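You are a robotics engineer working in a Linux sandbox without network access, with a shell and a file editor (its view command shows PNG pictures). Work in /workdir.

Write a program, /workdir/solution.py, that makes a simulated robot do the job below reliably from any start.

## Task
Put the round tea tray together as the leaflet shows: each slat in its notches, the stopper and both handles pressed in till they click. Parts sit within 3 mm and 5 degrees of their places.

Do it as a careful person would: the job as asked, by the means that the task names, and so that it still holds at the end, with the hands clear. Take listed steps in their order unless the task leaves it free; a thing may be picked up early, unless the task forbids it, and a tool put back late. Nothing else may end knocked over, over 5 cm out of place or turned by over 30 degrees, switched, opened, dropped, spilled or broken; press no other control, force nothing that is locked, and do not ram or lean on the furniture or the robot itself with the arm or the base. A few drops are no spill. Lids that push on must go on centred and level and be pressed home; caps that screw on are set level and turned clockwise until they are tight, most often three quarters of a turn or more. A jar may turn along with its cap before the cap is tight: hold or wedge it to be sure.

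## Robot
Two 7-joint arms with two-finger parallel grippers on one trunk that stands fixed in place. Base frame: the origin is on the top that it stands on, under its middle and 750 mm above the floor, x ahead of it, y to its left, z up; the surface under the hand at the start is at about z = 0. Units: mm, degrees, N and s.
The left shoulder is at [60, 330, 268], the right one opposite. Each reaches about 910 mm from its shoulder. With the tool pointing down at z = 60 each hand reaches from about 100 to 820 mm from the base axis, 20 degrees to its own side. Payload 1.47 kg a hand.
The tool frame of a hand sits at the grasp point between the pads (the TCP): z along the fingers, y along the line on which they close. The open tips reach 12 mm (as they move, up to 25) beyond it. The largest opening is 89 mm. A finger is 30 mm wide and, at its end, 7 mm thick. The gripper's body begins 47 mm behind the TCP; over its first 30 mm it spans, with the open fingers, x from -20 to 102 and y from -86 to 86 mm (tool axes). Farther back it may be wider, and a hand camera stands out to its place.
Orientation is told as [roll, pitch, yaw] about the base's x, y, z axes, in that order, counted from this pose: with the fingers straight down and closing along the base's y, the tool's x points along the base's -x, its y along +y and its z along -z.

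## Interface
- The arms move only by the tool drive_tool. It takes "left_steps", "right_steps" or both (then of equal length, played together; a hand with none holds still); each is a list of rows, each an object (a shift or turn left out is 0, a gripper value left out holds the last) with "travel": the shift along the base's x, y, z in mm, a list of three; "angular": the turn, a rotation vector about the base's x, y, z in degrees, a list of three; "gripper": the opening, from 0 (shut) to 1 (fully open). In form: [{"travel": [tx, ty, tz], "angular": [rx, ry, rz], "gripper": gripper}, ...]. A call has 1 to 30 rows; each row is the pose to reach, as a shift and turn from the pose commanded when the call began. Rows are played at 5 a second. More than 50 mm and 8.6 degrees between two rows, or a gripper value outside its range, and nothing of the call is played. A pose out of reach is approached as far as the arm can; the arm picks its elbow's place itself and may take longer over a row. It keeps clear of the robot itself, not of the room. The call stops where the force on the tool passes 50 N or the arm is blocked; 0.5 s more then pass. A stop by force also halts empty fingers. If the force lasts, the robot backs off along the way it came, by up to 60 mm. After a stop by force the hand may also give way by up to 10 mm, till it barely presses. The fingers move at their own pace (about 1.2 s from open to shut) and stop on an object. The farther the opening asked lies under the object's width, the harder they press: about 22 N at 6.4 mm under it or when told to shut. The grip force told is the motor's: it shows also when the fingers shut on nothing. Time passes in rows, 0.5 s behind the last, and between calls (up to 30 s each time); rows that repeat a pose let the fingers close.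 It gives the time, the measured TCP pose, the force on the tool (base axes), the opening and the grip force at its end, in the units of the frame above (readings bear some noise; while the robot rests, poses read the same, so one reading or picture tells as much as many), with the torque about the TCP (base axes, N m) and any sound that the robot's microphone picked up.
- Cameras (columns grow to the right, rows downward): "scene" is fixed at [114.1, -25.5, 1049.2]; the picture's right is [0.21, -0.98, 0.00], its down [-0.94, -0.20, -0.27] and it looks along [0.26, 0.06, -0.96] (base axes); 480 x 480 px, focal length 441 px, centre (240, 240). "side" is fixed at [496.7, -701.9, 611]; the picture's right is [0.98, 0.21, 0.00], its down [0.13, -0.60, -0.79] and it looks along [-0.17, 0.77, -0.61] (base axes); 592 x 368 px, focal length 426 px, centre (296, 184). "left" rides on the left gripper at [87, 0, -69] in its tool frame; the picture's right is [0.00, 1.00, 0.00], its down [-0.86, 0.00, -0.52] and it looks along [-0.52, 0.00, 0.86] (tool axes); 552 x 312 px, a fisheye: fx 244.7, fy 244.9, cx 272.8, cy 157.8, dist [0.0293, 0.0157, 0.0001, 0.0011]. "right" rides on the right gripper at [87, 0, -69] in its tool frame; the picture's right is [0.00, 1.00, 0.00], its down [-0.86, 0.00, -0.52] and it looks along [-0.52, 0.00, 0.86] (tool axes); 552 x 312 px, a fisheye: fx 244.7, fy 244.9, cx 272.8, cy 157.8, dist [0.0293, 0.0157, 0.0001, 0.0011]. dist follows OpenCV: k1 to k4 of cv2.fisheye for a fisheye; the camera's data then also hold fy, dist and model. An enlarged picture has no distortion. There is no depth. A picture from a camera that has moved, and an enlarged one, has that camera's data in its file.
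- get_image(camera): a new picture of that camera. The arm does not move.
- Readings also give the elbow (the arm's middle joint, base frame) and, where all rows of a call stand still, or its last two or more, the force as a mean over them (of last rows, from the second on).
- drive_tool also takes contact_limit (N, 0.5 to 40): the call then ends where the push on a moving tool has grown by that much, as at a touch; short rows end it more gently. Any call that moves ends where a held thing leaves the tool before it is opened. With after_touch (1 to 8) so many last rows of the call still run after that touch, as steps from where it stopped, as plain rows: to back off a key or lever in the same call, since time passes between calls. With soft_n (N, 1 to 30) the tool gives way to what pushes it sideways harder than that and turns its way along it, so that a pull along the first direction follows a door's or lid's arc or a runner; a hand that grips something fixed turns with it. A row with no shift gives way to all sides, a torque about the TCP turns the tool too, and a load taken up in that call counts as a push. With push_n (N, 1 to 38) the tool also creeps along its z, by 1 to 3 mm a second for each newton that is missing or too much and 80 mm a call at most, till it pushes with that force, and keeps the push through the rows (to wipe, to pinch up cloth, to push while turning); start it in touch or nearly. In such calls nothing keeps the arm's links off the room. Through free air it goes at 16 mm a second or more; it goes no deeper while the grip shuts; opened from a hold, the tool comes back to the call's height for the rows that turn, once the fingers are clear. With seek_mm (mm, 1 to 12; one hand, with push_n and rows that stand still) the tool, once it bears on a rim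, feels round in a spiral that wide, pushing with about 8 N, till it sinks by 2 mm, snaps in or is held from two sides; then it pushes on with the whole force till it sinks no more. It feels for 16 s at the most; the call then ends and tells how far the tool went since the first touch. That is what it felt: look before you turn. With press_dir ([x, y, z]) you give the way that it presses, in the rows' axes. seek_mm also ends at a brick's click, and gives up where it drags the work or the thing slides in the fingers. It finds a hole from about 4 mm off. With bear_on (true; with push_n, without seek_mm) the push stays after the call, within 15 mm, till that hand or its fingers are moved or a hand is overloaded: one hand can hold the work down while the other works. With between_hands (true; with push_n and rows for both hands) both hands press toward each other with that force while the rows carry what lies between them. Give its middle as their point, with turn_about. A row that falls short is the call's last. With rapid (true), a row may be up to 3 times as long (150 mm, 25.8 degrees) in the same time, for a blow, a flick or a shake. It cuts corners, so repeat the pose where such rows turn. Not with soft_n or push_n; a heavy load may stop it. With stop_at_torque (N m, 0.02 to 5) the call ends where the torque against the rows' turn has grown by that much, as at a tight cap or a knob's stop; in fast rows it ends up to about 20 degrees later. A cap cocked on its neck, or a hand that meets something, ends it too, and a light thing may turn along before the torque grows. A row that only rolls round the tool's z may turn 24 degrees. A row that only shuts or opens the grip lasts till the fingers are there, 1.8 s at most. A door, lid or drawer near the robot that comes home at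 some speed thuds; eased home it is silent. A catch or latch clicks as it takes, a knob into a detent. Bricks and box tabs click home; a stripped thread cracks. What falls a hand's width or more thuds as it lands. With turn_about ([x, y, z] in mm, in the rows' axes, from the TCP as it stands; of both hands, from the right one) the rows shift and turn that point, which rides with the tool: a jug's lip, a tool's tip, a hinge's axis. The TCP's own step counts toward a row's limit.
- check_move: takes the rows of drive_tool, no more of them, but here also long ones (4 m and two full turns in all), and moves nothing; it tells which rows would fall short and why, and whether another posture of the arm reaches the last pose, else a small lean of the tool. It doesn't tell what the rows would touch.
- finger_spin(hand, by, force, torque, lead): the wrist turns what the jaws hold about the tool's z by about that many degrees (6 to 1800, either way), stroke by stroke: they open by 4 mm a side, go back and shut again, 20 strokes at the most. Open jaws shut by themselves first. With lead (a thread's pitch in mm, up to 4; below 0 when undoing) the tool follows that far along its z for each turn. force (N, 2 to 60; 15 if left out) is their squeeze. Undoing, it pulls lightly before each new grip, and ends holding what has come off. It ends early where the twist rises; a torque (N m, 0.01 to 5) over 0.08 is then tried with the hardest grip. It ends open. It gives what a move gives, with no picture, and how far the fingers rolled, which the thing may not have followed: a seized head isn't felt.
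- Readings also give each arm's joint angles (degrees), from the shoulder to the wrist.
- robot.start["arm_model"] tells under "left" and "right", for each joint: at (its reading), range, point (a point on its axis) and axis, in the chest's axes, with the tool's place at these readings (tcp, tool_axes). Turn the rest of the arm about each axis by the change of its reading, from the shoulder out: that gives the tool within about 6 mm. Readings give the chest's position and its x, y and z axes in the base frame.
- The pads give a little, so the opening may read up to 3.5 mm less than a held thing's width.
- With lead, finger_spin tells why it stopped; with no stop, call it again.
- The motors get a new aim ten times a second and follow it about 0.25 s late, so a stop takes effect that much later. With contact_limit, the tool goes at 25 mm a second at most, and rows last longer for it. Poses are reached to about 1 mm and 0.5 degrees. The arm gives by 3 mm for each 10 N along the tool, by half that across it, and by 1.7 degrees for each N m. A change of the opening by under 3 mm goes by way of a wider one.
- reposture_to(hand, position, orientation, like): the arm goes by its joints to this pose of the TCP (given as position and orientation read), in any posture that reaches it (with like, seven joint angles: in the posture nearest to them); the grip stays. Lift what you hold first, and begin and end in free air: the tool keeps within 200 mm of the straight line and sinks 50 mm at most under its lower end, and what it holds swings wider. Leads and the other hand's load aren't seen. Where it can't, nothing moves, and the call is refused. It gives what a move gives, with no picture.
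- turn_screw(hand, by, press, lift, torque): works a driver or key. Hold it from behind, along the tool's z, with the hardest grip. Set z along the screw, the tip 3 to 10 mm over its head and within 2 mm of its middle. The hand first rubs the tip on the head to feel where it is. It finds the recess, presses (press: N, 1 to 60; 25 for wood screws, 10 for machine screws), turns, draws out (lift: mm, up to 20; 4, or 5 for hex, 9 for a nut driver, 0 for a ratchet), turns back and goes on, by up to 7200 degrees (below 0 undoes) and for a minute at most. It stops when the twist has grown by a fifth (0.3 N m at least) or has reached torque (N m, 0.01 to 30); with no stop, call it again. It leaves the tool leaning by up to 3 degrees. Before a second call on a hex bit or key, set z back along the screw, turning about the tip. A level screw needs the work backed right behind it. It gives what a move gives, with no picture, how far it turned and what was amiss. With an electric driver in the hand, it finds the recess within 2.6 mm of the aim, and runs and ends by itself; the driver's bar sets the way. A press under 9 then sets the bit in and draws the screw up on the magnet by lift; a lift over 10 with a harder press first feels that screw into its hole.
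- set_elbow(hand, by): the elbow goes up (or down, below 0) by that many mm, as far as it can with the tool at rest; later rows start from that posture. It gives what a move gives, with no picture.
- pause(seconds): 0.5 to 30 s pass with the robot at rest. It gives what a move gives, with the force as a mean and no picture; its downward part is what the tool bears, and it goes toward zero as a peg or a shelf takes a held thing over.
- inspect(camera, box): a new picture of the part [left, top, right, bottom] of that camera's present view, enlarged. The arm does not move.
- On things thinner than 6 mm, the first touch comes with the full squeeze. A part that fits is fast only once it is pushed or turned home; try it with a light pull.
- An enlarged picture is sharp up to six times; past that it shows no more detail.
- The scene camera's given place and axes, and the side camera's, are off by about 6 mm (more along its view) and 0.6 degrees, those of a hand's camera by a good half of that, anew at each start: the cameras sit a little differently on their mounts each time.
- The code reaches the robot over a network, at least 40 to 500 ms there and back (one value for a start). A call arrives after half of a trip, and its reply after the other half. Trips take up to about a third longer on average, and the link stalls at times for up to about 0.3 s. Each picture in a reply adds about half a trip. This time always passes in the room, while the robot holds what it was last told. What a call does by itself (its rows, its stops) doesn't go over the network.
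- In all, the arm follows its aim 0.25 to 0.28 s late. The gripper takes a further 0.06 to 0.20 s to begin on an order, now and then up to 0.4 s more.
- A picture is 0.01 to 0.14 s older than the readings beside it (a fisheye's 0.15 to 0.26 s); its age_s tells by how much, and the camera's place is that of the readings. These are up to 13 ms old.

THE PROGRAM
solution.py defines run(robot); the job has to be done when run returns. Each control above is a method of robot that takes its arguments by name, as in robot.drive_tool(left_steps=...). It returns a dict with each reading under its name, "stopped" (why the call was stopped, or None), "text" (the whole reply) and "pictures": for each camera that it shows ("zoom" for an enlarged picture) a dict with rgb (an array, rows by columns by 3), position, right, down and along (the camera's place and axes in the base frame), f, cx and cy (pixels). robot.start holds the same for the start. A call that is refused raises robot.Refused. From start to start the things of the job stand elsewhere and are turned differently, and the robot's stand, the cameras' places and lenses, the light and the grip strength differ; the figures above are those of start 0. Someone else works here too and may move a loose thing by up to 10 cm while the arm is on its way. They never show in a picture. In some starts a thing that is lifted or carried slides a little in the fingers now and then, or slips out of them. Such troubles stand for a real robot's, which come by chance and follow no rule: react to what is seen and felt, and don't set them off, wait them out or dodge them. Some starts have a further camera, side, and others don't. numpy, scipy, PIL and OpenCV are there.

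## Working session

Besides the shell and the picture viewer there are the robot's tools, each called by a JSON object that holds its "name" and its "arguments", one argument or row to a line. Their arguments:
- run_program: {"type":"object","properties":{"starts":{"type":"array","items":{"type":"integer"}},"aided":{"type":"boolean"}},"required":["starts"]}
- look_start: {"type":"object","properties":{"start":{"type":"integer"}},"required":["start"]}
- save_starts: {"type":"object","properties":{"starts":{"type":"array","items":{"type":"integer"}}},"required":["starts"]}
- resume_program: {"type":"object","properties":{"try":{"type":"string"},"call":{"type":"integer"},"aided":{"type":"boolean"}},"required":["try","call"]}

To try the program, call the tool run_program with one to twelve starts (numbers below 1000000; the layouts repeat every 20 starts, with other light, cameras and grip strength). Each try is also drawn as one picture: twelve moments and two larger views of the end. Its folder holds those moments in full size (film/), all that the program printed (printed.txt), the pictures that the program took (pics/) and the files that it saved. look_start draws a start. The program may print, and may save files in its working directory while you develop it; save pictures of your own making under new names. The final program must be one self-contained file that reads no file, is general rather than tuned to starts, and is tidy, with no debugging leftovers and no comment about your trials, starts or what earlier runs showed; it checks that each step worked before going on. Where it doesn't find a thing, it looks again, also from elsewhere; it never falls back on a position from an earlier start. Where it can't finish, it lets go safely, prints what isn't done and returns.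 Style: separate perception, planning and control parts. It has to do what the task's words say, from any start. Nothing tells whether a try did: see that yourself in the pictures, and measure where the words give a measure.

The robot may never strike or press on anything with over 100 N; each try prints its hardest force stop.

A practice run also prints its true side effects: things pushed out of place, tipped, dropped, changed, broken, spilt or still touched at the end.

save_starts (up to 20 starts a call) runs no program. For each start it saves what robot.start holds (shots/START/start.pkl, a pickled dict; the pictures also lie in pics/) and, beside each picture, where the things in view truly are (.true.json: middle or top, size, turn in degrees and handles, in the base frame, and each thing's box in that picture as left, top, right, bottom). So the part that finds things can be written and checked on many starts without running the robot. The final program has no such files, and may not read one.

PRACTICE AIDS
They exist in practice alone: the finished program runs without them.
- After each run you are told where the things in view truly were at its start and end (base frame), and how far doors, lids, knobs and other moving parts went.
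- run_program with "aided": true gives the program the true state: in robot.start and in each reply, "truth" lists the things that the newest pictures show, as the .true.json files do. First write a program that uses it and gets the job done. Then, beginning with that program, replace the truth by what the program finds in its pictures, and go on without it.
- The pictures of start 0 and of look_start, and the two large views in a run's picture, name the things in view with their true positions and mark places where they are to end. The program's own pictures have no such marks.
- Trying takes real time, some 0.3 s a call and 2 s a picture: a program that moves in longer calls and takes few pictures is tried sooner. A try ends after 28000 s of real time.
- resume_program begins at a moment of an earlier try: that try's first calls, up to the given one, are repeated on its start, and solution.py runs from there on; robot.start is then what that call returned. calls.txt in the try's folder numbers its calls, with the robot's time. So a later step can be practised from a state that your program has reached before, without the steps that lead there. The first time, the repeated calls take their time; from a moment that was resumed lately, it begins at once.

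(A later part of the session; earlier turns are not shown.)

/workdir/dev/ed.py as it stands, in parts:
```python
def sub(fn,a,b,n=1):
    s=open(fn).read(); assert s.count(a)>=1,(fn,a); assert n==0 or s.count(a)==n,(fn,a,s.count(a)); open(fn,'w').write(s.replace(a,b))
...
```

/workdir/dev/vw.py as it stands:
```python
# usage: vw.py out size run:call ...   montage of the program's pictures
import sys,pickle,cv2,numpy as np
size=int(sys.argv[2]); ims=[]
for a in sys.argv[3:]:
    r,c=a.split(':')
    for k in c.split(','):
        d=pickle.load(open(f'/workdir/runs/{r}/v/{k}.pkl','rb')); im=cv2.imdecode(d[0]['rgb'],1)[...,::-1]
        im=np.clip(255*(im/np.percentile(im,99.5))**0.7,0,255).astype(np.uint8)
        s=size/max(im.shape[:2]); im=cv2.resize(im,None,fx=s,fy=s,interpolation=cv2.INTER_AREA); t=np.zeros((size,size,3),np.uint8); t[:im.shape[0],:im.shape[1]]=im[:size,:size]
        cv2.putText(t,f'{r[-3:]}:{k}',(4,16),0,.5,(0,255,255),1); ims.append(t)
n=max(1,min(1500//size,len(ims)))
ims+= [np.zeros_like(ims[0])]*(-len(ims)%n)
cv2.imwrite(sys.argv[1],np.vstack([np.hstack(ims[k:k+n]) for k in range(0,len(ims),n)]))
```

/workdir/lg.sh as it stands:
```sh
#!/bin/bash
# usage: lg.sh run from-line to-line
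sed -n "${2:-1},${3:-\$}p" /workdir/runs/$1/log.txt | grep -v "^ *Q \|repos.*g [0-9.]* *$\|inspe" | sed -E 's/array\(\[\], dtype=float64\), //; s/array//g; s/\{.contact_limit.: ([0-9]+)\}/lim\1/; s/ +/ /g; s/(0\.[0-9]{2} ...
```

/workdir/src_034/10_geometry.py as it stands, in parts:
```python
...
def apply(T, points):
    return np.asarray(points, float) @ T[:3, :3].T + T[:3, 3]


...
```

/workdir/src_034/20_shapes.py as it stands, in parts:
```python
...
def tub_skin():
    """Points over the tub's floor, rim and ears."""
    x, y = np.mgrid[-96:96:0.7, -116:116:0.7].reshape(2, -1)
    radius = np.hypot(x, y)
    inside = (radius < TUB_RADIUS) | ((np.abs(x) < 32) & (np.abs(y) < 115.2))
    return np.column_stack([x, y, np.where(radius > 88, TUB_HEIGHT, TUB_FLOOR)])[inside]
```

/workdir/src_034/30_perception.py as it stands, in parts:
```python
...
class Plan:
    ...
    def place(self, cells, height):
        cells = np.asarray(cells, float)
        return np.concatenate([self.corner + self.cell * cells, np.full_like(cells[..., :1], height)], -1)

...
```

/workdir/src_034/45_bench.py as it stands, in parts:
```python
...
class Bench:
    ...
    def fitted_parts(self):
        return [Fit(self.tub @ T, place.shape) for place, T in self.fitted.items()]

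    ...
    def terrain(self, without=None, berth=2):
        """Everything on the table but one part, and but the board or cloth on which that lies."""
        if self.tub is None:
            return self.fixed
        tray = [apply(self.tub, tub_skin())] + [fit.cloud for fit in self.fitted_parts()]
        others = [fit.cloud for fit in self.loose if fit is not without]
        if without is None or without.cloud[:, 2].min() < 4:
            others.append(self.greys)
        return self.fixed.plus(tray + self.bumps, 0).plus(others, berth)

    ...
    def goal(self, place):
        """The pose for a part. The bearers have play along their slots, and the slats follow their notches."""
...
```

```bash
cd /workdir/dev && python - <<'E'
from ed import *
sub(B,"tray = [apply(self.tub, tub_skin())] + [fit.cloud for fit in self.fitted_parts()]","tray = [apply(self.tub, tub_skin())] + [apply(self.goal(place), place.shape.skin) for place in self.fitted]")
E
cd ..; grep -n "cloud" src/30_perception.py | head -5; ./lg.sh 034_start725 440 650 | grep -v "^ #" | cut -c1-170 | head -90
```

```text
167:    def cloud(self):
172:        return shifted(self.T, max(-self.cloud[:, 2].min(), 0) * Z)
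511:            free &= cKDTree(fit.cloud[:, :2]).query(plan.points[..., :2], distance_upper_bound=9)[0] > 9
 m_part [231, 233] short dark slat [219.7 439.2 16.8] yaw 151.0 pitch -1.2 roll 5.7 s 0.54 l 526
 m_part [235, 237] short pale slat [388.7 253. 21.2] yaw 62.3 pitch 7.5 roll 0.7 s 0.85 l 429
 m_part [239, 241] short pale slat [479.9 236.8 13.4] yaw 118.2 pitch 5.4 roll 11.5 s 0.74 l 415
== survey
 spot_parts [244, 246, 248, 251, 254, 256] handle [225.8 -260.4 10.2] yaw -57.2 pitch -10.7 roll 92.5 s 0.75 l 289
 spot_parts [244, 246, 248, 251, 254, 256] handle [182.1 -312.1 21.5] yaw 129.8 pitch -0.0 roll 1.5 s 0.61 l 269
== spot_on_tray
== find_tub right
 m_tub [260, 262, 265] [252. 50.4 0.1] yaw 0.2 pitch 0.0 roll 0.0 s 0.76 l 650
 m_tub [260, 262, 265] [252. 50.4 0.1] yaw 0.2 pitch 0.0 roll 0.0 s 0.76 l 650
== survey
 spot_parts [268, 270, 272, 275, 277, 279] handle [239.7 -280.3 16.4] yaw 152.2 pitch -65.9 roll 119.9 s 0.79 l 236
 spot_parts [268, 270, 272, 275, 277, 279] handle [216.5 -244.9 16.3] yaw 148.8 pitch -62.1 roll 110.9 s 0.65 l 274
== spot_on_tray
== find_tub right
 m_tub [283, 285, 288] [252.1 50.2 0.1] yaw 0.2 pitch 0.0 roll 0.0 s 0.77 l 647
 m_tub [283, 285, 288] [252.1 50.2 0.1] yaw 0.2 pitch 0.0 roll 0.0 s 0.77 l 647
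 SETBACK find_part Lost it was not found
== recover
== find_part
== survey
 spot_parts [290, 292, 294, 297, 299, 301] short dark slat [291.8 251.6 23.] yaw -0.4 pitch -2.2 roll 0.5 s 0.48 l 385
 spot_parts [290, 292, 294, 297, 299, 301] long pale slat [266.6 338.8 19.] yaw 0.9 pitch -1.0 roll -1.6 s 0.84 l 589
 spot_parts [290, 292, 294, 297, 299, 301] long pale slat [266.3 221.7 19.] yaw 0.0 pitch -0.1 roll 0.7 s 0.77 l 517
 spot_parts [290, 292, 294, 297, 299, 301] longest dark slat [245.7 280.2 19.2] yaw 0.2 pitch 1.6 roll 91.2 s 0.72 l 317
 spot_parts [290, 292, 294, 297, 299, 301] short dark slat [218.8 440. 15.1] yaw 150.8 pitch -1.3 roll 0.5 s 0.61 l 544
 spot_parts [290, 292, 294, 297, 299, 301] short pale slat [388.6 253.4 22.6] yaw 62.6 pitch 8.4 roll 1.0 s 0.93 l 319
 spot_parts [290, 292, 294, 297, 299, 301] short pale slat [480.3 237.2 14.2] yaw 118.9 pitch 11.4 roll 0.4 s 0.86 l 424
 spot_parts [290, 292, 294, 297, 299, 301] handle [227.5 -261.1 13.9] yaw -55.1 pitch -12.2 roll 88.8 s 0.66 l 146
 spot_parts [290, 292, 294, 297, 299, 301] handle [183. -315.9 18.] yaw -105.5 pitch -85.0 roll -58.6 s 0.54 l 225
== spot_on_tray
== find_tub right
 m_tub [305, 307, 310] [252.1 50.3 0.1] yaw 0.2 pitch 0.0 roll 0.0 s 0.77 l 648
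 m_tub [305, 307, 310] [252.1 50.3 0.1] yaw 0.2 pitch 0.0 roll 0.0 s 0.77 l 648
 m_part [314, 316] longest dark slat [254.4 279.9 20.8] yaw 0.2 pitch -0.5 roll 95.0 s 0.45 l 577
== fetch longest dark slat[254.4 279.9 20.8]
== pick longest dark slat[254.4 279.9 20.8]
== grasp left T [205.1 277.4 47.1] yaw 1.6 pitch -15.4 roll -174.8 grip (14, 1.8125, [-49.6, 25.9, 0.]) longest dark slat[254.4 279.9 20.8]
 fit in grasp [320] longest dark slat [263.6 280.4 20.3] yaw 0.0 pitch -0.2 roll 95.0 s 0.64 l 400 from [254.4 279.9 20.8] yaw 0.2 pitch -0.5 roll 95.0
 SETBACK grasp Setback it has moved
 SETBACK pick Setback it has moved
 SETBACK fetch Setback it has moved
== recover
== find_part
 m_part [322, 324] longest dark slat [264.1 280.5 19.7] yaw -0.2 pitch 0.5 roll 94.8 s 0.48 l 612
== fetch longest dark slat[264.1 280.5 19.7]
== pick longest dark slat[264.1 280.5 19.7]
== grasp left T [327.3 278.1 46.] yaw 1.1 pitch -14.5 roll -175.0 grip (14, 3.4375, [63.4, 25.9, 0.]) longest dark slat[264.1 280.5 19.7]
 fit in grasp [328] longest dark slat [260.3 280.5 19.5] yaw -0.0 pitch 0.2 roll 94.7 s 0.52 l 456 from [264.1 280.5 19.7] yaw -0.2 pitch 0.5 roll 94.8
 SETBACK grasp Setback it has moved
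 SETBACK pick Setback it has moved
 SETBACK fetch Setback it has moved
== recover
== find_part
```

```bash
cd /workdir; ./lg.sh 034_start725 1 440 | grep "spot_parts\|m_part" | cut -c1-150 | head -50; python dev/vw.py /tmp/a.png 450 034_start725:314,316,320,322,324,328; cat runs/034_start725/printed.txt | head -20
```

```text
 spot_parts [5, 11, 17, 24, 30, 36] longest dark slat [266.4 280. 20.3] yaw 0.1 pitch 1.9 roll 2.1 s 0.90 l 605
 spot_parts [5, 11, 17, 24, 30, 36] bearer [265.9 221.5 16.3] yaw 0.8 pitch 3.2 roll -176.6 s 0.71 l 822
 spot_parts [5, 11, 17, 24, 30, 36] short dark slat [266.7 250.9 21.4] yaw 0.2 pitch 2.3 roll 0.9 s 0.89 l 544
 spot_parts [5, 11, 17, 24, 30, 36] long pale slat [265.8 338.6 19.] yaw 0.2 pitch 0.9 roll -3.3 s 0.85 l 591
 spot_parts [5, 11, 17, 24, 30, 36] long pale slat [228.8 -116.6 17.9] yaw 9.6 pitch 1.3 roll 1.0 s 0.84 l 463
 spot_parts [5, 11, 17, 24, 30, 36] bearer [170.9 -178.2 23.1] yaw 8.1 pitch 2.6 roll 2.8 s 0.73 l 728
 spot_parts [5, 11, 17, 24, 30, 36] short dark slat [218.1 438.9 15.3] yaw 151.6 pitch 0.2 roll -0.0 s 0.59 l 424
 spot_parts [5, 11, 17, 24, 30, 36] short pale slat [388.1 253.1 22.3] yaw 62.6 pitch 9.7 roll 0.6 s 0.92 l 417
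 spot_parts [5, 11, 17, 24, 30, 36] short pale slat [479.9 237.1 13.8] yaw 118.7 pitch 11.5 roll 0.6 s 0.88 l 425
 spot_parts [5, 11, 17, 24, 30, 36] stopper [323.6 -281.1 15.1] yaw -6.0 pitch -7.5 roll -9.6 s 0.80 l 91
 spot_parts [5, 11, 17, 24, 30, 36] handle [225.2 -261.3 11.6] yaw -58.6 pitch -13.6 roll 93.1 s 0.71 l 251
 spot_parts [5, 11, 17, 24, 30, 36] handle [178.8 -312. 17.1] yaw 131.7 pitch -3.5 roll 0.9 s 0.61 l 214
 m_part [66, 68] stopper [323.2 -280.3 11.4] yaw -2.0 pitch 2.3 roll 179.6 s 0.93 l 65
 m_part [116, 118] bearer [170.3 -176.4 20.8] yaw 8.8 pitch 0.6 roll -1.2 s 0.70 l 629
 m_part [141, 143] long pale slat [266.9 221.9 20.5] yaw 0.2 pitch -0.1 roll -2.8 s 0.78 l 502
 spot_parts [146, 148, 150, 153, 155, 157] longest dark slat [251. 249.8 16.1] yaw 0.3 pitch 1.7 roll 0.5 s 0.95 l 339
 spot_parts [146, 148, 150, 153, 155, 157] short dark slat [280.9 279.9 18.8] yaw 0.2 pitch 2.0 roll 1.8 s 0.90 l 348
 spot_parts [146, 148, 150, 153, 155, 157] long pale slat [265.6 338. 18.1] yaw 0.8 pitch -0.6 roll -2.0 s 0.81 l 469
 spot_parts [146, 148, 150, 153, 155, 157] bearer [231.2 -117.2 22.] yaw 9.8 pitch 0.3 roll 2.4 s 0.78 l 794
 spot_parts [146, 148, 150, 153, 155, 157] short dark slat [218.2 439. 13.8] yaw 151.6 pitch -0.4 roll 0.9 s 0.60 l 552
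 spot_parts [146, 148, 150, 153, 155, 157] short pale slat [388.1 253. 22.] yaw 62.7 pitch 8.9 roll 1.0 s 0.92 l 320
 spot_parts [146, 148, 150, 153, 155, 157] short pale slat [479.9 236.9 13.4] yaw 118.9 pitch 10.9 roll 0.4 s 0.85 l 421
 spot_parts [146, 148, 150, 153, 155, 157] handle [226.5 -262. 16.2] yaw -60.3 pitch -10.7 roll 96.9 s 0.68 l 194
 spot_parts [146, 148, 150, 153, 155, 157] handle [181.2 -312.8 20.3] yaw 132.8 pitch -0.8 roll 0.4 s 0.64 l 200
 m_part [168, 170] bearer [230. -115.6 20.1] yaw 9.7 pitch 0.0 roll -0.5 s 0.73 l 583
 m_part [194, 196] short dark slat [266.9 251.4 19.4] yaw 0.0 pitch 0.1 roll -0.9 s 0.69 l 528
 spot_parts [199, 201, 203, 206, 208, 210] long pale slat [266.4 338.2 20.1] yaw 0.6 pitch -0.7 roll -2.3 s 0.81 l 468
 spot_parts [199, 201, 203, 206, 208, 210] longest dark slat [248.1 280.2 19.3] yaw -179.9 pitch -2.0 roll 89.2 s 0.72 l 307
 spot_parts [199, 201, 203, 206, 208, 210] short dark slat [218.8 439.2 15.3] yaw 151.4 pitch -0.4 roll 1.1 s 0.64 l 563
 spot_parts [199, 201, 203, 206, 208, 210] short pale slat [388.4 253.3 22.8] yaw 62.6 pitch 8.9 roll 1.3 s 0.93 l 319
 spot_parts [199, 201, 203, 206, 208, 210] short pale slat [480. 237.2 14.3] yaw 118.8 pitch 11.5 roll 0.6 s 0.87 l 421
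 spot_parts [199, 201, 203, 206, 208, 210] handle [180.9 -313.3 20.3] yaw 134.5 pitch -0.7 roll 1.5 s 0.62 l 211
 spot_parts [199, 201, 203, 206, 208, 210] handle [221.8 -247.1 29.4] yaw 152.9 pitch -68.0 roll 116.4 s 0.61 l 177
 m_part [223, 225] short dark slat [263.5 279.6 22.4] yaw -179.4 pitch 1.5 roll -0.8 s 0.47 l 534
 m_part [227, 229] long pale slat [267.1 338.3 19.6] yaw 0.2 pitch -0.4 roll 2.6 s 0.84 l 577
longest dark slat: it was not found
longest dark slat: it has moved
longest dark slat: it has moved
short pale slat: it cannot be fitted from this grip
The tray is put together.
leant: 0 calls 658 real 1696 cpu 74
```

View /tmp/a.png

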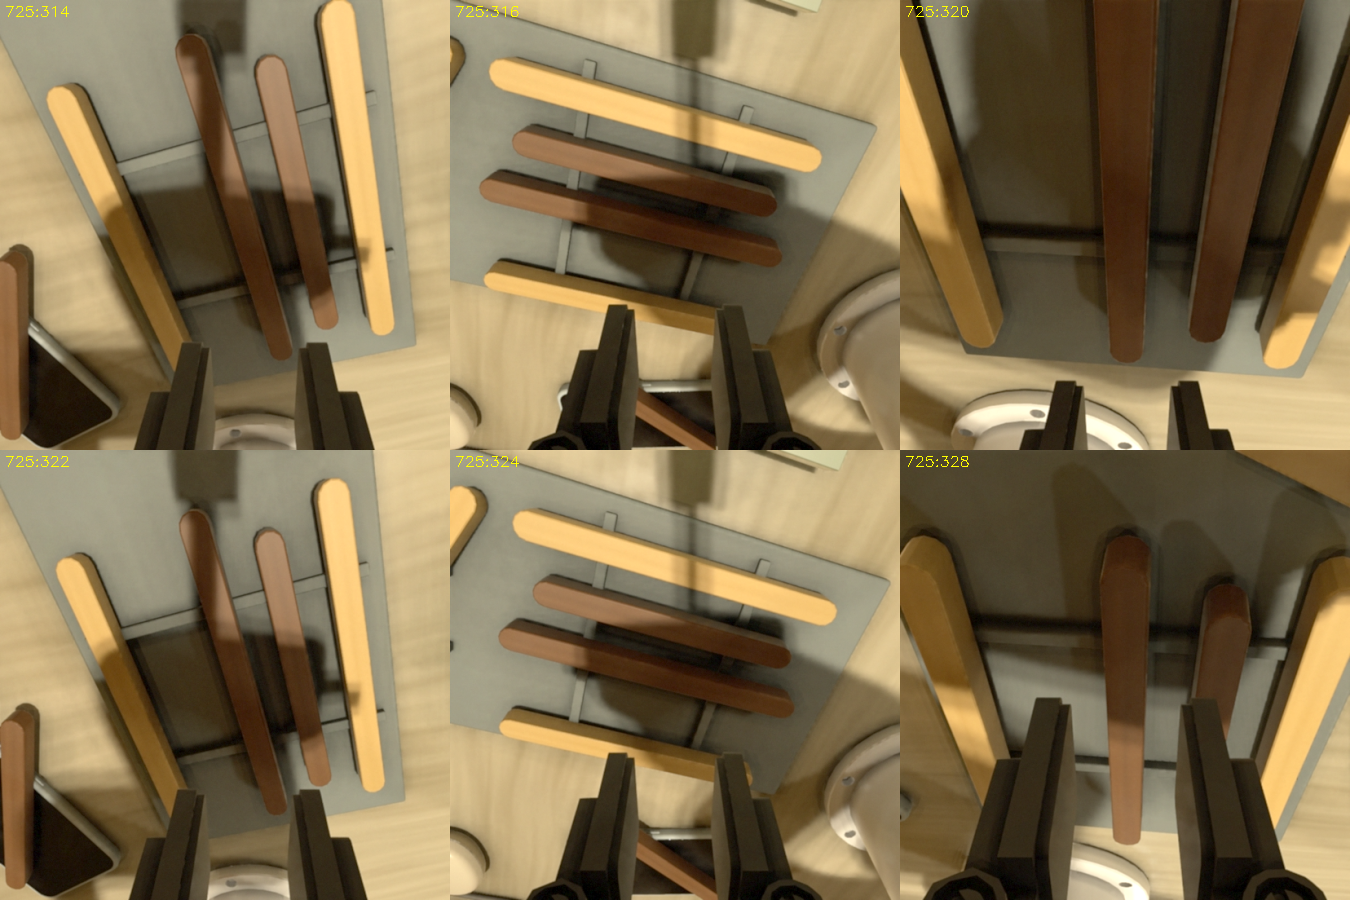

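```bash
cd /workdir; sed -n 1,330p src/30_perception.py
```

```text
# ======================================================================
# Perception: pictures, tall things, the tub and the parts
# ======================================================================

class View:
    """An enlarged picture of a hand camera, with the grippers that may cover things in it."""

    def __init__(self, picture, T, hand, shields):
        self.mounted, self.hand, self.shields = T, hand, shields
        self.f, self.centre = picture["f"], np.array([picture["cx"], picture["cy"]]) - 0.5
        self.log = np.log(cv2.GaussianBlur(picture["rgb"].astype(np.float32), (0, 0), 0.7) + 6)
        self.size = np.array(self.log.shape[1::-1])

    @property
    def T(self):
        return nudged(self.mounted, self.hand.camera_error)

    def project(self, points, T=None):
        """Pixels of the points, and the mm that a pixel spans there."""
        seen = apply(inv(self.T if T is None else T), points)
        scale = np.maximum(seen[..., 2], 1) / self.f
        return self.centre + seen[..., :2] / scale[..., None], scale

    def rays(self, pixels):
        return np.concatenate([(pixels - self.centre) / self.f, np.ones_like(pixels[..., :1])], -1) @ self.T[:3, :3].T

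    def sample(self, pixels, image=None):
        pixels = pixels.astype(np.float32)
        return cv2.remap(self.log if image is None else image, pixels[..., 0], pixels[..., 1], cv2.INTER_LINEAR,
                         borderMode=cv2.BORDER_REPLICATE)

    def open_mask(self):
        """The pixels that no gripper covers."""
        mask = np.ones(self.size[::-1], np.uint8)
        for shield in self.shields:
            for corners in shield.corners():
                cut = np.linspace(corners[:, None], corners[None], 9).reshape(-1, 3)
                pixels, scale = self.project(cut)
                pixels = pixels[scale * self.f > 20]
                if len(pixels) > 2:
                    cv2.fillConvexPoly(mask, cv2.convexHull(pixels.astype(np.int32)), 0)
        mask[[0, -1]] = mask[:, [0, -1]] = 0
        return cv2.erode(mask, np.ones((15, 15), np.uint8))

    def shows(self, points, pixels):
        shown = ((pixels > 4) & (pixels < self.size - 5)).all(1)
        for shield in self.shields:
            shown &= ~shield.hides(points, self.T[:3, 3], 0.3)
        return shown


class Plan:
    """A level grid over the table, on which pictures are laid."""

    def __init__(self, views, height, cell=2.0):
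        feet = np.array([view.T[:2, 3] for view in views])
        self.corner, self.cell = np.maximum(feet.min(0) - 380, (60, -700)), cell
        counts = (np.minimum(feet.max(0) + 300, (720, 700)) - self.corner) / cell
        self.points = self.place(np.moveaxis(np.indices(counts.astype(int)), 0, -1), height)
        self.layers = []
        for view in views:
            pixels = view.project(self.points)[0]
            self.layers.append((view.sample(pixels), view.sample(pixels, view.open_mask()) > 0))

    def place(self, cells, height):
        cells = np.asarray(cells, float)
        return np.concatenate([self.corner + self.cell * cells, np.full_like(cells[..., :1], height)], -1)

    def cells(self, points):
        return (points[..., :2] - self.corner) / self.cell

    def fuse(self, measure):
        """Mean of a measure over the pictures, where the better lit ones count more."""
        total, weight = 0.0, 1e-6
        for log, seen in self.layers:
            if seen.any():
                light = log @ LIGHT
                share = seen * np.exp(2 * cv2.blur(light - np.median(light[seen]), (9, 9)))
                total, weight = total + share * measure(log, seen), weight + share
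        return (total / weight).astype(np.float32)


def clutter_map(views):
    """A function that tells how much detail the table shows at some points; bare table has least."""
    def detail(log, _):
        return np.abs(cv2.GaussianBlur(log, (0, 0), 0.8) - cv2.GaussianBlur(log, (0, 0), 3)).max(2)

    plan = Plan(views, 0, cell=2.5)
    amount = plan.fuse(detail)
    amount = cv2.blur(np.where(amount > 0, amount, amount.max() / 4), (17, 17))
    return lambda points: ndimage.map_coordinates(amount, plan.cells(points).T, order=0, cval=1).mean()


def grey_things(views):
    """Points over what is greyer than the wooden table: the low boards, and the cloth, which is lighter and higher.
    Glare looks grey too, but not from all sides."""
    plan, warmths, lights = Plan(views, 8), [], []
    for log, seen in plan.layers:
        for values, weights in ((warmths, tint(1, 1)), (lights, LIGHT)):
            value = cv2.blur(log @ weights, (3, 3))
            values.append(np.where(seen, value - np.median(value[seen]), -9))
    lightest = np.max(lights, 0)
    warmth = np.where(np.array(lights) > lightest - 0.5, warmths, -9).max(0)
    grey = ndimage.binary_opening((warmth < -0.15) & (lightest > -9), iterations=2)
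    labels, heights = ndimage.label(ndimage.binary_closing(grey, iterations=2))[0], np.zeros(grey.shape)
    for label in np.flatnonzero(np.bincount(labels.ravel()) > 400)[1:]:
        region = labels == label
        table = np.percentile(lightest[ndimage.binary_dilation(region, iterations=20) & ~region], 65)
        heights[region] = CLOTH_HEIGHT if np.median(lightest[region]) > table + 0.14 else BOARD_HEIGHT
    return np.column_stack([plan.points[heights > 0, :2], heights[heights > 0]])


def tall_points(views, floor=48.0):
    """Points on things taller than the parts, by a plane sweep through nearby pictures."""
    def texture(view):
        small = cv2.resize(view.log, None, fx=0.5, fy=0.5, interpolation=cv2.INTER_AREA)
        detail = small - cv2.GaussianBlur(small, (0, 0), 2.5)
        return np.dstack([detail @ LIGHT, view.open_mask()[::2, ::2]])

    main, eye = views[0], views[0].T[:3, 3]
    (own, seen), others = np.moveaxis(texture(main), 2, 0), [(view, texture(view)) for view in views[1:]]
    rays = main.rays(2 * np.moveaxis(np.indices(own.shape)[::-1], 0, -1) + 0.5)
    heights = eye[2] - 1 / np.linspace(1 / (eye[2] + 150), 1 / (eye[2] - 310), 90)
    frame = np.array([(0, 0), (0, 99), (99, 99), (99, 0)])
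    energy, costs = cv2.blur(own * own, (7, 7)), []
    for height in heights:
        corners = rays[frame[:, 1], frame[:, 0]]
        corners = eye + corners * (height - eye[2]) / corners[:, 2:]
        worst = 0
        for view, image in others:
            warp = cv2.getPerspectiveTransform(np.float32(view.project(corners)[0] - 0.5) / 2, np.float32(frame))
            theirs, covered = np.moveaxis(cv2.warpPerspective(image, warp, own.shape[::-1]), 2, 0)
            cost = cv2.blur((own - theirs) ** 2, (7, 7)) / (energy + cv2.blur(theirs * theirs, (7, 7)) + 1e-4)
            worst = np.maximum(worst, np.where(covered > 0.99, cost, -1 if height < floor and height > -10 else 1))
        costs.append(worst)
    costs = np.array(costs, np.float32)
    best, least = costs.argmin(0), costs.min(0)
    rival = np.where(np.abs(np.arange(len(heights))[:, None, None] - best) > 3, costs, 1).min(0)
    low = costs[heights < floor - 12].min(0)
    sure = (seen > 0) & (energy > 3e-4) & (least < 0.2) & (least < 0.7 * rival) & (least < 0.5 * low)
    sure &= (heights[best] > floor) & (best < len(heights) - 1)
    points = eye + rays[sure] * ((heights[best[sure]] - eye[2]) / rays[sure][:, 2])[:, None]
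    return points[cKDTree(points).query_ball_point(points, 12, return_length=True) >= 25] if sure.any() else points


def solid_points(points, least=120):
    """The points without the small specks among them."""
    if not len(points):
        return points
    cells = ((points[:, :2] - points[:, :2].min(0)) // 8).astype(int)
    filled = np.zeros(cells.max(0) + 1, bool)
    filled[tuple(cells.T)] = True
    labels = ndimage.label(filled, np.ones((3, 3)))[0][tuple(cells.T)]
    return points[np.bincount(labels)[labels] >= least]


@dataclass(eq=False)
class Fit:
    T: np.ndarray
    shape: Shape = None
    support: float = 0.0        # share of the model's edges that the pictures bear out
    length: float = 0.0         # mm of edge seen in a picture, on average
    mount: np.ndarray = None
    measured: bool = False      # from close by

    @property
    def cloud(self):
        return apply(self.T, self.shape.skin)

    def on_table(self):
        """The pose, raised if it reaches below the table."""
        return shifted(self.T, max(-self.cloud[:, 2].min(), 0) * Z)

    def box(self, margin=0.0):
        size = self.shape.size / 2 + margin
        return Boxes(np.column_stack([-size, size]), self.T)


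OUTLINE_MOVES = np.float32(list(itertools.product(*[np.linspace(-0.85, 0.85, 13)] * 2, *[np.linspace(-0.4, 0.4, 5)] * 2)))


def common_move(steps, pixels, normals):
    """Index along each normal under the shift, swell and turn of the whole outline that meets most edges."""
    count = steps.shape[1] // 2
    spokes = pixels - pixels.mean(0)
    spokes /= np.linalg.norm(spokes, axis=1).max()
    effects = np.column_stack([normals, (spokes * normals).sum(1), (spokes[:, ::-1] * (1, -1) * normals).sum(1)])
    some = slice(None, None, len(steps) // 110 + 1)
    table = np.pad(np.minimum(steps[some], 0.2), ((0, 0), (2 * count,) * 2)).astype(np.float32)
    index = np.float32(count * effects[some]) @ OUTLINE_MOVES.T
    index += np.float32(3 * count + 0.5 + table.shape[1] * np.arange(len(table)))[:, None]
    gain = table.take(index.astype(np.int32)).mean(0) * (1 - 0.08 * (OUTLINE_MOVES ** 2).sum(1))
    return count * (1 + effects @ OUTLINE_MOVES[gain.argmax()])


def find_steps(view, pixels, normals, weights, reach, together):
    """Offset in pixels and strength of the best edge along each normal.

    With LIGHT any step in brightness counts, else a fall of the tint outward."""
    stride = max(reach / 10, 0.7)
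    count, width = int(np.ceil(reach / stride)), 2 if weights is LIGHT else 3
    offsets = stride * np.arange(-count - width - 1, count + width + 2)
    lines = pixels[:, None] + offsets[:, None] * normals[:, None]
    aside = 1.5 * normals[:, None, ::-1] * (1, -1)
    profile = sum(view.sample(lines + k * aside) for k in (-1, 0, 1)) @ weights / 3
    if weights is not LIGHT:
        behind = np.median(profile[:, -count // 2 - width:], axis=1, keepdims=True)
        profile = 0.3 * np.tanh(np.maximum(profile - behind, -0.05) / 0.3)
    steps = ndimage.correlate1d(profile, np.r_[np.ones(width), 0, -np.ones(width)] / width)[:, width:-width]
    steps = np.abs(steps) if weights is LIGHT else steps
    inner, index = steps[:, 1:-1], np.arange(2 * count + 1)
    if together:
        near = np.exp(-((index - common_move(inner, pixels, normals)[:, None]) / 2) ** 2)
    else:
        near = 1 - 0.4 * (index / count - 1) ** 2
    peaks = (inner >= steps[:, :-2]) & (inner >= steps[:, 2:])
    best, rows = (inner * peaks * near).argmax(1), np.arange(len(steps))
    before, peak, after = (steps[rows, best + k] for k in range(3))
    between = np.clip((before - after) / np.minimum(2 * (before - 2 * peak + after), -1e-6), -0.5, 0.5)
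    return stride * (best - count + between), np.maximum(peak, 0) * peaks[rows, best]


def fit_edges(edges, T, views, weights, reaches, freedom, axes=None, calibrate=False):
    """Moves a model from pose T until its edges lie on those in the pictures.

    edges(T, view, camera) gives the edge points, their pixels, outward normals and spacing.
    reaches are the search distances of the rounds, and freedom is how far the model may shift
    and turn along axes. With calibrate, the error of the camera's mount is fitted as well."""
    axes = np.eye(3) if axes is None else axes
    mount = (4, 4, 4, 0.5, 0.5, 0.5)
    spread = np.r_[freedom, 0.3, np.full(3 * len(views), 0.3), mount if calibrate else []]
    state, fit = np.zeros(len(spread)), Fit(T)
    contrast = 0.08 if weights is LIGHT else 0.12
    for reach in reaches:
        blocks = []
        for index, view in enumerate(views):
            jitter = slice(7 + 3 * index, 10 + 3 * index)
            camera = shifted(nudged(view.T, state[-6:]) if calibrate else view.T, state[jitter])
            points, pixels, normals, spacing = edges(T, view, camera)
            if len(points) < 8:
                continue
            scale = view.project(points, camera)[1]
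            offsets, strength = find_steps(view, pixels, normals, weights, max(reach / scale.mean(), 2.5), reach > 6)
            slope = -((pixels - view.centre) * normals).sum(1) / view.f
            across = np.column_stack([normals, slope]) @ camera[:3, :3].T
            J = np.zeros((len(points), len(state)))
            J[:, :6] = np.hstack([across @ axes, np.radians(np.cross(points - T[:3, 3], across)) @ axes])
            J[:, 6], J[:, jitter] = scale * (weights is not LIGHT), -across
            if calibrate:
                lever = np.radians(np.cross(points - camera[:3, 3], across))
                J[:, -6:] = -np.hstack([across @ camera[:3, :3], lever @ camera[:3, :3]])
            blocks.append((J, offsets * scale - J[:, 6] * state[6], np.minimum(strength / contrast, 1),
                           np.maximum(0.8 * scale, 0.3), np.broadcast_to(spacing, len(points))))
        if not blocks:
            return Fit(T)
        J, miss, trust, blur, spacing = map(np.concatenate, zip(*blocks))
        step = np.zeros(len(state))
        for loose in (0.8, 0.4, 0.2, 0.12):
            width = np.maximum(loose * reach, blur)
            weight = trust ** 2 * spacing / spacing.mean() / (1 + ((miss - J @ step) / width) ** 2) ** 2 / (3 * blur ** 2)
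            step = np.linalg.solve((J.T * weight) @ J + np.diag(spread ** -2), J.T @ (weight * miss) - state / spread ** 2)
        state += step
        T = pose(T[:3, 3] + axes @ step[:3], rot(axes @ step[3:6]) @ T[:3, :3])
        borne = trust * np.exp(-0.5 * ((miss - J @ step) / blur) ** 2)
        fit = Fit(T, None, np.average(borne, weights=spacing), spacing.sum() / len(views), mount=state[-6:])
    return fit


@lru_cache(maxsize=1)
def tub_lines():
    """The tub's sharp edges as points with their directions."""
    ear = TUB_HEIGHT - 0.35
    circles = [(88.1, TUB_HEIGHT - 0.15, 70, (0, 0)), (86.1, TUB_FLOOR, 70, (0, 0)), (5.0, TUB_FLOOR - 1.5, 16, (0, 0))]
    circles += [(3.4, ear, 14, (a * HOLE_X, b * HOLE_Y)) for a in (1, -1) for b in (1, -1)]
    lines = [(ring(*circle), np.cross(Z, ring(1, 0, circle[2]))) for circle in circles]
    sides = ((-30, 115.1), (30, 115.1), 24), ((31.9, 96), (31.9, 113), 12), ((-31.9, 96), (-31.9, 113), 12)
    for s, (a, b, count) in itertools.product((1, -1), sides):
        a, b = np.r_[s * np.array(a), ear], np.r_[s * np.array(b), ear]
        lines.append((np.linspace(a, b, count), np.tile(unit(b - a), (count, 1))))
    return tuple(map(np.vstack, zip(*lines)))


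def tub_edges(T, view, camera, covers=()):
    points, along = tub_lines()
    eye = apply(inv(T), camera[:3, 3])
    at_rim = points + (eye - points) * ((TUB_HEIGHT - points[:, 2]) / (eye[2] - points[:, 2]))[:, None]
    sunk = points[:, 2] <= TUB_FLOOR
    rim = ~sunk & (np.hypot(points[:, 0], points[:, 1]) < 90)
    shown = ~(sunk & (np.hypot(at_rim[:, 0], at_rim[:, 1]) > 85.5))
    shown &= ~(rim & (((eye - points) * unit(points * (1, 1, 0))).sum(1) > -17))
    points, along = apply(T, points), along @ T[:3, :3].T
    pixels = view.project(points, camera)[0]
    shown &= view.shows(points, pixels)
    for cover in covers:
        shown &= ~cover.hides(points, camera[:3, 3], 1.5)
    normals = unit(view.project(points + 0.1 * along, camera)[0] - pixels)[:, ::-1] * (1, -1)
    return points[shown], pixels[shown], normals[shown], 3.0


def measure_tub(T, views, covers=(), rough=False, turn=10.0, calibrate=False):
    """The tub's pose from a guess at it, which may be rough, and off by about turn degrees."""
    reaches = ((14, 10, 7, 4, 3) if rough else ()) + (2.5, 2, 1.5, 1, 1)
    freedom = (20, 20, 0.2, 0.03, 0.03, turn)
    return fit_edges(partial(tub_edges, covers=covers), T, views, LIGHT, reaches, freedom, calibrate=calibrate)


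def spot_tub(views):
    """The tub's rough pose, from its green rim and ears, or None."""
    def green(log, seen):
        lit = seen & (log @ LIGHT > np.median((log @ LIGHT)[seen]) - 0.3)
        red, yellow = (v - np.median(v[lit]) for v in (log @ tint(red=1), log @ tint(yellow=1)))
        return (red < -0.06) & (yellow > -0.13)

    plan = Plan(views, TUB_HEIGHT - 4)
    mask = plan.fuse(green)
    x, y = np.indices((121, 121)) * plan.cell - 60 * plan.cell
    radius = np.hypot(x, y)
    rim, around = (radius > 84) & (radius < TUB_RADIUS), (radius > 97) & (radius < 112)
    match = cv2.filter2D(mask, -1, np.float32(rim / rim.sum() - around / around.sum()), borderType=cv2.BORDER_CONSTANT)
    if match.max() < 0.33:
        return None
    centre = plan.place(np.unravel_index(match.argmax(), match.shape), 0)
    ear = np.array([(x, s * y, 0) for x in range(-30, 31, 4) for y in (100, 104, 108, 112) for s in (1, -1)])
    options = [pose(centre, rot(angle * Z)) for angle in range(-90, 90)]
    return max(options, key=lambda T: ndimage.map_coordinates(mask, plan.cells(apply(T, ear)).T, order=1).sum())


def silhouette(T, view, camera, shape, covers=()):
    """Points along the outline of a part, as a camera sees it."""
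    corners = apply(T, shape.corners)
```

```bash
cd /workdir; sed -n 330,512p src/30_perception.py
```

```text
    corners = apply(T, shape.corners)
    flat, scale = view.project(corners, camera)
    flat = np.clip(flat, -3000, 3000).astype(np.float32)
    firsts = np.cumsum([0] + [len(piece) for piece in shape.pieces])
    hulls = [a + cv2.convexHull(flat[a:b], returnPoints=False)[:, 0] for a, b in zip(firsts, firsts[1:])]
    a, b = np.concatenate(hulls), np.concatenate([np.roll(hull, -1) for hull in hulls])
    lengths = np.linalg.norm(flat[b] - flat[a], axis=1) * (scale[a] + scale[b]) / 2
    ends = np.cumsum(lengths)
    spacing = max(2 * scale.mean(), shape.size.max() / 120, 0.6)
    along = np.arange(spacing / 2, ends[-1], spacing)
    edge = np.searchsorted(ends, along)
    a, b = a[edge], b[edge]
    points = corners[b] + ((ends[edge] - along) / lengths[edge])[:, None] * (corners[a] - corners[b])
    pixels = view.project(points, camera)[0]
    normals = unit(flat[b] - flat[a])[:, ::-1] * (1, -1)
    shown = view.shows(points, pixels)
    if len(hulls) > 1:
        body = np.zeros(view.size[::-1], np.uint8)
        for hull in hulls:
            cv2.fillConvexPoly(body, np.rint(flat[hull] * 8).astype(np.int32), 255, shift=3)
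        shown &= view.sample((pixels + 2.2 * normals)[None], body)[0] < 100
    for cover in covers:
        shown[shown] = ~cover.hides(points[shown], camera[:3, 3], 0.3)
    at_end = np.abs((points[shown] - T[:3, 3]) @ T[:3, 0]) > max(shape.size[0] / 2 - 9, 30)
    return points[shown], pixels[shown], normals[shown], spacing * (1 + 4 * at_end)


def fit_part(shape, T, views, reaches, rise=20.0, freedom=None, axes=None, covers=()):
    """Fits a part's outline. Unless a freedom is given, it may slide over the table, move up or down
    by about rise, and turn as far as its form lets that be seen."""
    if freedom is None:
        freedom = (20, 20, rise, *{"slat": (1.5, 10, 15), "bearer": (8, 8, 10)}.get(shape.kind, (20, 20, 20)))
        axes = rot(heading(T[:, 0]) * Z)
    fit = fit_edges(partial(silhouette, shape=shape, covers=covers), T, views, shape.tint, reaches, freedom, axes)
    fit.shape = shape
    return fit


def colour_agrees(fit, views, slack=0.0):
    """Whether a fitted part has the colour of its kind: red, dark wood, or yellowish."""
    points, shades = apply(fit.T, fit.shape.outline), []
    for view in views:
        pixels = view.project(points)[0]
        pixels = pixels[view.shows(points, pixels)]
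        if len(pixels) > 5:
            colour = np.median(view.sample(pixels[None])[0], 0) - np.median(view.log[::8, ::8], (0, 1)) / 2
            shades += [colour @ tint(1, -0.6)] * len(pixels)
    low, high = fit.shape.shade
    return bool(shades) and low - slack < np.median(shades) < high + slack


def best_views(views, point, count):
    """The pictures that show a point best, from different sides."""
    chosen = []
    around = point + np.vstack([ring(50, 0, 6), ring(12, 0, 6)])
    shown = {view: view.shows(around, view.project(around)[0]).mean() for view in views}
    for view in sorted(views, key=lambda view: np.linalg.norm(view.T[:3, 3] - point) / (shown[view] + 1e-3)):
        if shown[view] > 0.4 and all(np.linalg.norm(view.T[:3, 3] - other.T[:3, 3]) > 45 for other in chosen):
            chosen.append(view)
    return chosen[:count]


def best_fit(shape, guesses, views, reaches, keep=3, solids=(), **options):
    """The best fit from several guesses, of which the poor ones are dropped early. It must not reach into solids."""
    def attempt(T, rounds):
        fit = fit_part(shape, T, views, rounds, **options)
        fit.support *= all(np.mean(solid.distance(apply(fit.T, shape.outline)) < -1.5) < 0.1 for solid in solids)
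        return fit

    early = sorted((attempt(T, reaches[:2]) for T in guesses), key=lambda fit: -fit.support)
    return max((attempt(fit.T, reaches[2:]) for fit in early[:keep]), key=lambda fit: fit.support)


def measure_part(rough, views, covers, shapes, solids=()):
    """A loose part's pose from close pictures, or None. Each way in which it may lie is tried, and for a long part
    each long one among the shapes, laid from either end. If it was taken for the first shape, that has the doubt."""
    fits = []
    for shape in filter(rough.shape.resembles, dict.fromkeys(shapes)):
        excess = (shape.size[0] - rough.shape.size[0]) / 2
        guesses = [rough.T] * (shape is rough.shape)
        for x in (excess, -excess) if abs(excess) > 2 else (0,):
            guesses += shape.lying_at(apply(rough.T, x * X), heading(rough.T[:, 0]))
        keep = 5 if shape is rough.shape else 2
        fit = best_fit(shape, guesses, views, (9, 5, 3, 2, 2, 2), keep, solids, rise=8, covers=covers)
        if fit.support > 0.45 and colour_agrees(fit, views, 0.07 * (fit.support > 0.65)):
            fits.append(fit)
    fit = max(fits, key=lambda fit: fit.support + 0.05 * (fit.shape is rough.shape is shapes[0]), default=None)
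    if fit:
        fit.measured, fit.T = True, fit.on_table()
        if fit.shape is STOPPER:
            fit.T = pose(fit.T[:3, 3], frame_from(x=Z + 0.2 * X, z=fit.T[:3, 2]))
    return fit


def measure_held(shape, guess, tool, width, views):
    """The pose of a part that may have slid between the pads of a tool, mainly in their own plane."""
    rock, centre = 6 if width > 40 else 1.2, pose(tip_reach(width) * Z)
    slides = [pose((x, 0, z), rot(turn * Y)) for x, z, turn in
              ((0, 0, 0), (9, 0, 0), (-9, 0, 0), (0, 6, 0), (0, 0, 12), (0, 0, -12))]
    guesses = [tool @ centre @ slide @ inv(tool @ centre) @ guess for slide in slides]
    return best_fit(shape, guesses, views, (7, 5, 3, 2, 1.5, 1, 1), freedom=(6, 0.4, 4, rock, 8, rock), axes=tool[:3, :3])


def check_held(shape, guess, tool, view):
    """The pose of a part in a tool from the tool's own camera, which cannot tell its depth or its pitch."""
    return fit_part(shape, guess, [view], (4, 3, 2, 1.5, 1), freedom=(3, 0.4, 0.02, 0.1, 0.02, 1), axes=tool[:3, :3])


def measure_fitted(shape, T, views, covers):
    """The pose of a part at or near its place T."""
    freedom = (20, 20, 8, 0.02 if shape.long else 10, 10, 15)
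    return best_fit(shape, [T, shifted(T, 5 * Z)], views, (4, 3, 2, 1.5, 1.5), freedom=freedom, axes=T[:3, :3], covers=covers)


def likely_poses(shape, plan, mark, level):
    """Yields guesses at a part's pose for each peak of the match between its top view and a map of its tint."""
    size = int(shape.size.max() / 2 / plan.cell) + 7
    poses = [spin(turn * Z) for turn in range(0, 180, 4)] if shape.long else shape.lying_at((0, 0, 0), 0)
    around = np.moveaxis(np.indices((2 * size + 1,) * 2), 0, -1) * plan.cell - size * plan.cell
    matches = []
    for T in poses:
        body = np.ones(around.shape[:2], np.uint8)
        body[tuple(np.rint(apply(T, shape.skin[::3])[:, :2] / plan.cell).astype(int).T + size)] = 0
        off = cv2.distanceTransform(body, cv2.DIST_L2, 3) * plan.cell
        body, halo = off < 1, (off > 5) & (off < 11)
        kernel = np.float32(body / body.sum() - 0.6 * halo / halo.sum())
        matches.append(cv2.filter2D(mark, -1, kernel, borderType=cv2.BORDER_CONSTANT))
    matches = np.array(matches)
    match = matches.max(0)
    while match.max() > 0.1:
        peak = np.unravel_index(match.argmax(), match.shape)
        position, order = plan.place(peak, level), np.argsort(-matches[:, peak[0], peak[1]])
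        best = shifted(poses[order[0]], position)
        yield shape.lying_at(position, heading(best[:, 0])) if shape.long else [shifted(poses[k], position) for k in order[:8]]
        local = np.abs(apply(inv(best), plan.points)[..., :2])
        match[(local < (shape.size[0] / 2, 12)).all(2) if shape.long else np.linalg.norm(plan.points - position, axis=2) < 20] = 0


def overlap(fit, other):
    """Share of one part that lies where the other does, seen from above."""
    distances = cKDTree(apply(other.T, other.shape.outline)[:, :2]).query(apply(fit.T, fit.shape.outline)[:, :2])[0]
    return np.mean(distances < 4)


def share_out(fits, wanted):
    """Picks among rival fits, at most one to a place, those that best make up the wanted shapes."""
    places = []
    for fit in sorted(fits, key=lambda fit: -fit.support):
        place = next((place for place in places if max(overlap(fit, place[0]), overlap(place[0], fit)) > 0.4), None)
        place.append(fit) if place else places.append([fit])
    table = [[next((fit for fit in place if fit.shape is shape), None) for shape in wanted] for place in places]
    worth = np.reshape([fit.support if fit else 0 for row in table for fit in row], (len(places), len(wanted)))
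    return [table[row][column] for row, column in zip(*linear_sum_assignment(-worth)) if table[row][column]]


def spot_parts(views, wanted, sought, solids=(), level=16.0):
    """Rough fits of the wanted parts at about some level; sought tells for points whether a part may lie there."""
    plan = Plan(views, level + 1, cell=2.5)
    disc = cv2.getStructuringElement(cv2.MORPH_ELLIPSE, (17, 17))

    def narrow(shape, log, seen):
        value = cv2.GaussianBlur(log @ shape.tint, (0, 0), 0.6)
        ground = cv2.dilate(cv2.erode(np.where(seen, value, 9), disc), disc)
        return np.tanh(np.maximum(value - ground - 0.04, 0) / (0.6 if shape is STOPPER else 0.2))

    free, found = sought(plan.points), []
    for group in ([BEARER, *SLATS[:3]], [SLATS[3]], [STOPPER], [HANDLE]):
        fits = []
        for shape in filter(wanted.count, group):
            mark = plan.fuse(partial(narrow, shape)) * free
            for count, guesses in enumerate(itertools.islice(likely_poses(shape, plan, mark, level), 14)):
                near, sure = best_views(views, guesses[0][:3, 3], 3), [fit for fit in fits if fit.support > 0.6]
                if count > 1 and len(group) == 1 and len(share_out(sure, [shape] * 2)) >= wanted.count(shape):
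                    break
                if colour_agrees(Fit(guesses[0], shape), near) or not shape.long:
                    fit = best_fit(shape, guesses, near, (12, 7, 4, 3, 2.5), 2, solids, rise=2.5)
                    if fit.support > 0.4 and -20 < fit.T[2, 3] - level < 29 and colour_agrees(fit, near):
                        fits.append(fit)
        for fit in share_out([fit for fit in fits if all(overlap(fit, other) < 0.4 for other in found)],
                             [shape for shape in wanted if shape in group]):
            found.append(fit)
            free &= cKDTree(fit.cloud[:, :2]).query(plan.points[..., :2], distance_upper_bound=9)[0] > 9
    return found
```

```bash
cd /workdir; ./lg.sh 034_start727 1 720 | grep "m_part\|fit in grasp\|SETBACK grasp\|== grasp" | cut -c1-150 | tail -34; python dev/vw.py /tmp/a.png 450 034_start725:223,225,194,196
```

```text
 m_part [190, 192] long pale slat [317.2 388. 20.5] yaw 0.1 pitch 0.2 roll 0.3 s 0.85 l 512
 m_part [194, 196] short dark slat [316.3 359. 20.5] yaw -0.3 pitch 1.1 roll 0.2 s 0.68 l 435
 m_part [198, 200] short dark slat [210.3 448.3 7.] yaw 178.7 pitch -0.1 roll 94.5 s 0.70 l 488
 m_part [202, 204] short pale slat [519.7 299.2 16.4] yaw 8.2 pitch -9.9 roll -1.2 s 0.75 l 380
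 m_part [206, 208] short pale slat [494.5 361.3 20.1] yaw 22.5 pitch -4.7 roll -11.6 s 0.83 l 406
 m_part [235, 238] None
 m_part [241, 243] long pale slat [184.1 311.5 7.5] yaw 82.9 pitch -0.1 roll 90.8 s 0.81 l 595
 m_part [269, 271] short pale slat [301.1 147.6 31.2] yaw 90.6 pitch -0.1 roll 88.8 s 0.72 l 178
 m_part [297, 299] longest dark slat [302.8 101.8 36.8] yaw 90.7 pitch -0.5 roll 95.3 s 0.65 l 516
== grasp left T [305.3 67.1 59.8] yaw -89.3 pitch 0.5 roll 174.7 grip (14, 0.62, [-35., 22.8, 0.]) longest dark slat[302.8 101.8 36.8]
 fit in grasp [303] longest dark slat [303.6 100.6 37.] yaw 88.7 pitch -0.2 roll 95.3 s 0.21 l 454 from [302.8 101.8 36.8] yaw 90.7 pitch -0.5 roll 95
 SETBACK grasp Setback it has moved
 m_part [305, 307] longest dark slat [303. 101.5 36.5] yaw 90.6 pitch -0.5 roll 96.0 s 0.62 l 535
== grasp left T [305.9 51.7 59.6] yaw -89.4 pitch 0.5 roll 174.0 grip (14, 1.25, [-50., 22.8, 0.]) longest dark slat[303. 101.5 36.5]
 fit in grasp [311] longest dark slat [304. 101.7 36.5] yaw 88.3 pitch -0.6 roll 96.0 s 0.25 l 363 from [303. 101.5 36.5] yaw 90.6 pitch -0.5 roll 96.
 SETBACK grasp Setback it has moved
 m_part [313, 315] longest dark slat [302.7 101.3 37.4] yaw 90.7 pitch -0.4 roll 96.8 s 0.63 l 527
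== grasp left T [305. 136.4 59.8] yaw -89.3 pitch 0.4 roll 173.2 grip (14, 0.62, [35., 22.8, 0.]) longest dark slat[302.7 101.3 37.4]
 fit in grasp [319] longest dark slat [303.3 101.6 37.5] yaw 89.9 pitch -0.4 roll 96.8 s 0.09 l 406 from [302.7 101.3 37.4] yaw 90.7 pitch -0.4 roll 9
 SETBACK grasp Setback it has moved
 m_part [321, 323] longest dark slat [302.7 101.5 36.6] yaw 90.5 pitch -0.5 roll 96.4 s 0.64 l 534
== grasp left T [304.8 151.7 58.8] yaw -89.5 pitch 0.5 roll 173.6 grip (14, 1.25, [50., 22.8, 0.]) longest dark slat[302.7 101.5 36.6]
 fit in grasp [327] longest dark slat [304.7 102.9 36.6] yaw 90.5 pitch -0.5 roll 96.4 s 0.37 l 400 from [302.7 101.5 36.6] yaw 90.5 pitch -0.5 roll 9
 fit in grasp [321, 323, 327] longest dark slat [302.4 101.5 37.2] yaw 90.6 pitch -0.5 roll 96.0 s 0.57 l 488 from [302.7 101.5 36.6] yaw 90.5 pitch -
 SETBACK grasp Setback the fingers did not close on it as they should
 m_part [335, 337] longest dark slat [302.6 101.4 37.4] yaw 90.8 pitch -0.6 roll 96.2 s 0.62 l 524
== grasp left T [305.5 66.7 60.4] yaw 90.8 pitch -0.6 roll -173.8 grip (14, 0.62, [-35., 22.8, 0.]) longest dark slat[302.6 101.4 37.4]
 fit in grasp [341] longest dark slat [301.1 102. 37.4] yaw 91.1 pitch -0.7 roll 96.1 s 0.26 l 410 from [302.6 101.4 37.4] yaw 90.8 pitch -0.6 roll 96
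 SETBACK grasp Setback it has moved
 m_part [343, 345] longest dark slat [302.8 101.1 37.4] yaw 90.7 pitch -0.2 roll 95.5 s 0.62 l 528
== grasp left T [304.6 136.2 60.] yaw 90.7 pitch -0.2 roll -174.5 grip (14, 0.62, [35., 22.8, 0.]) longest dark slat[302.8 101.1 37.4]
 fit in grasp [349] longest dark slat [301. 100.1 37.5] yaw 90.6 pitch -0.3 roll 95.4 s 0.44 l 441 from [302.8 101.1 37.4] yaw 90.7 pitch -0.2 roll 95
 fit in grasp [343, 345, 349] longest dark slat [302.4 100.7 38.1] yaw 90.6 pitch 0.2 roll 94.6 s 0.56 l 504 from [302.8 101.1 37.4] yaw 90.7 pitch -0
 SETBACK grasp Dropped it slipped out of the fingers
```

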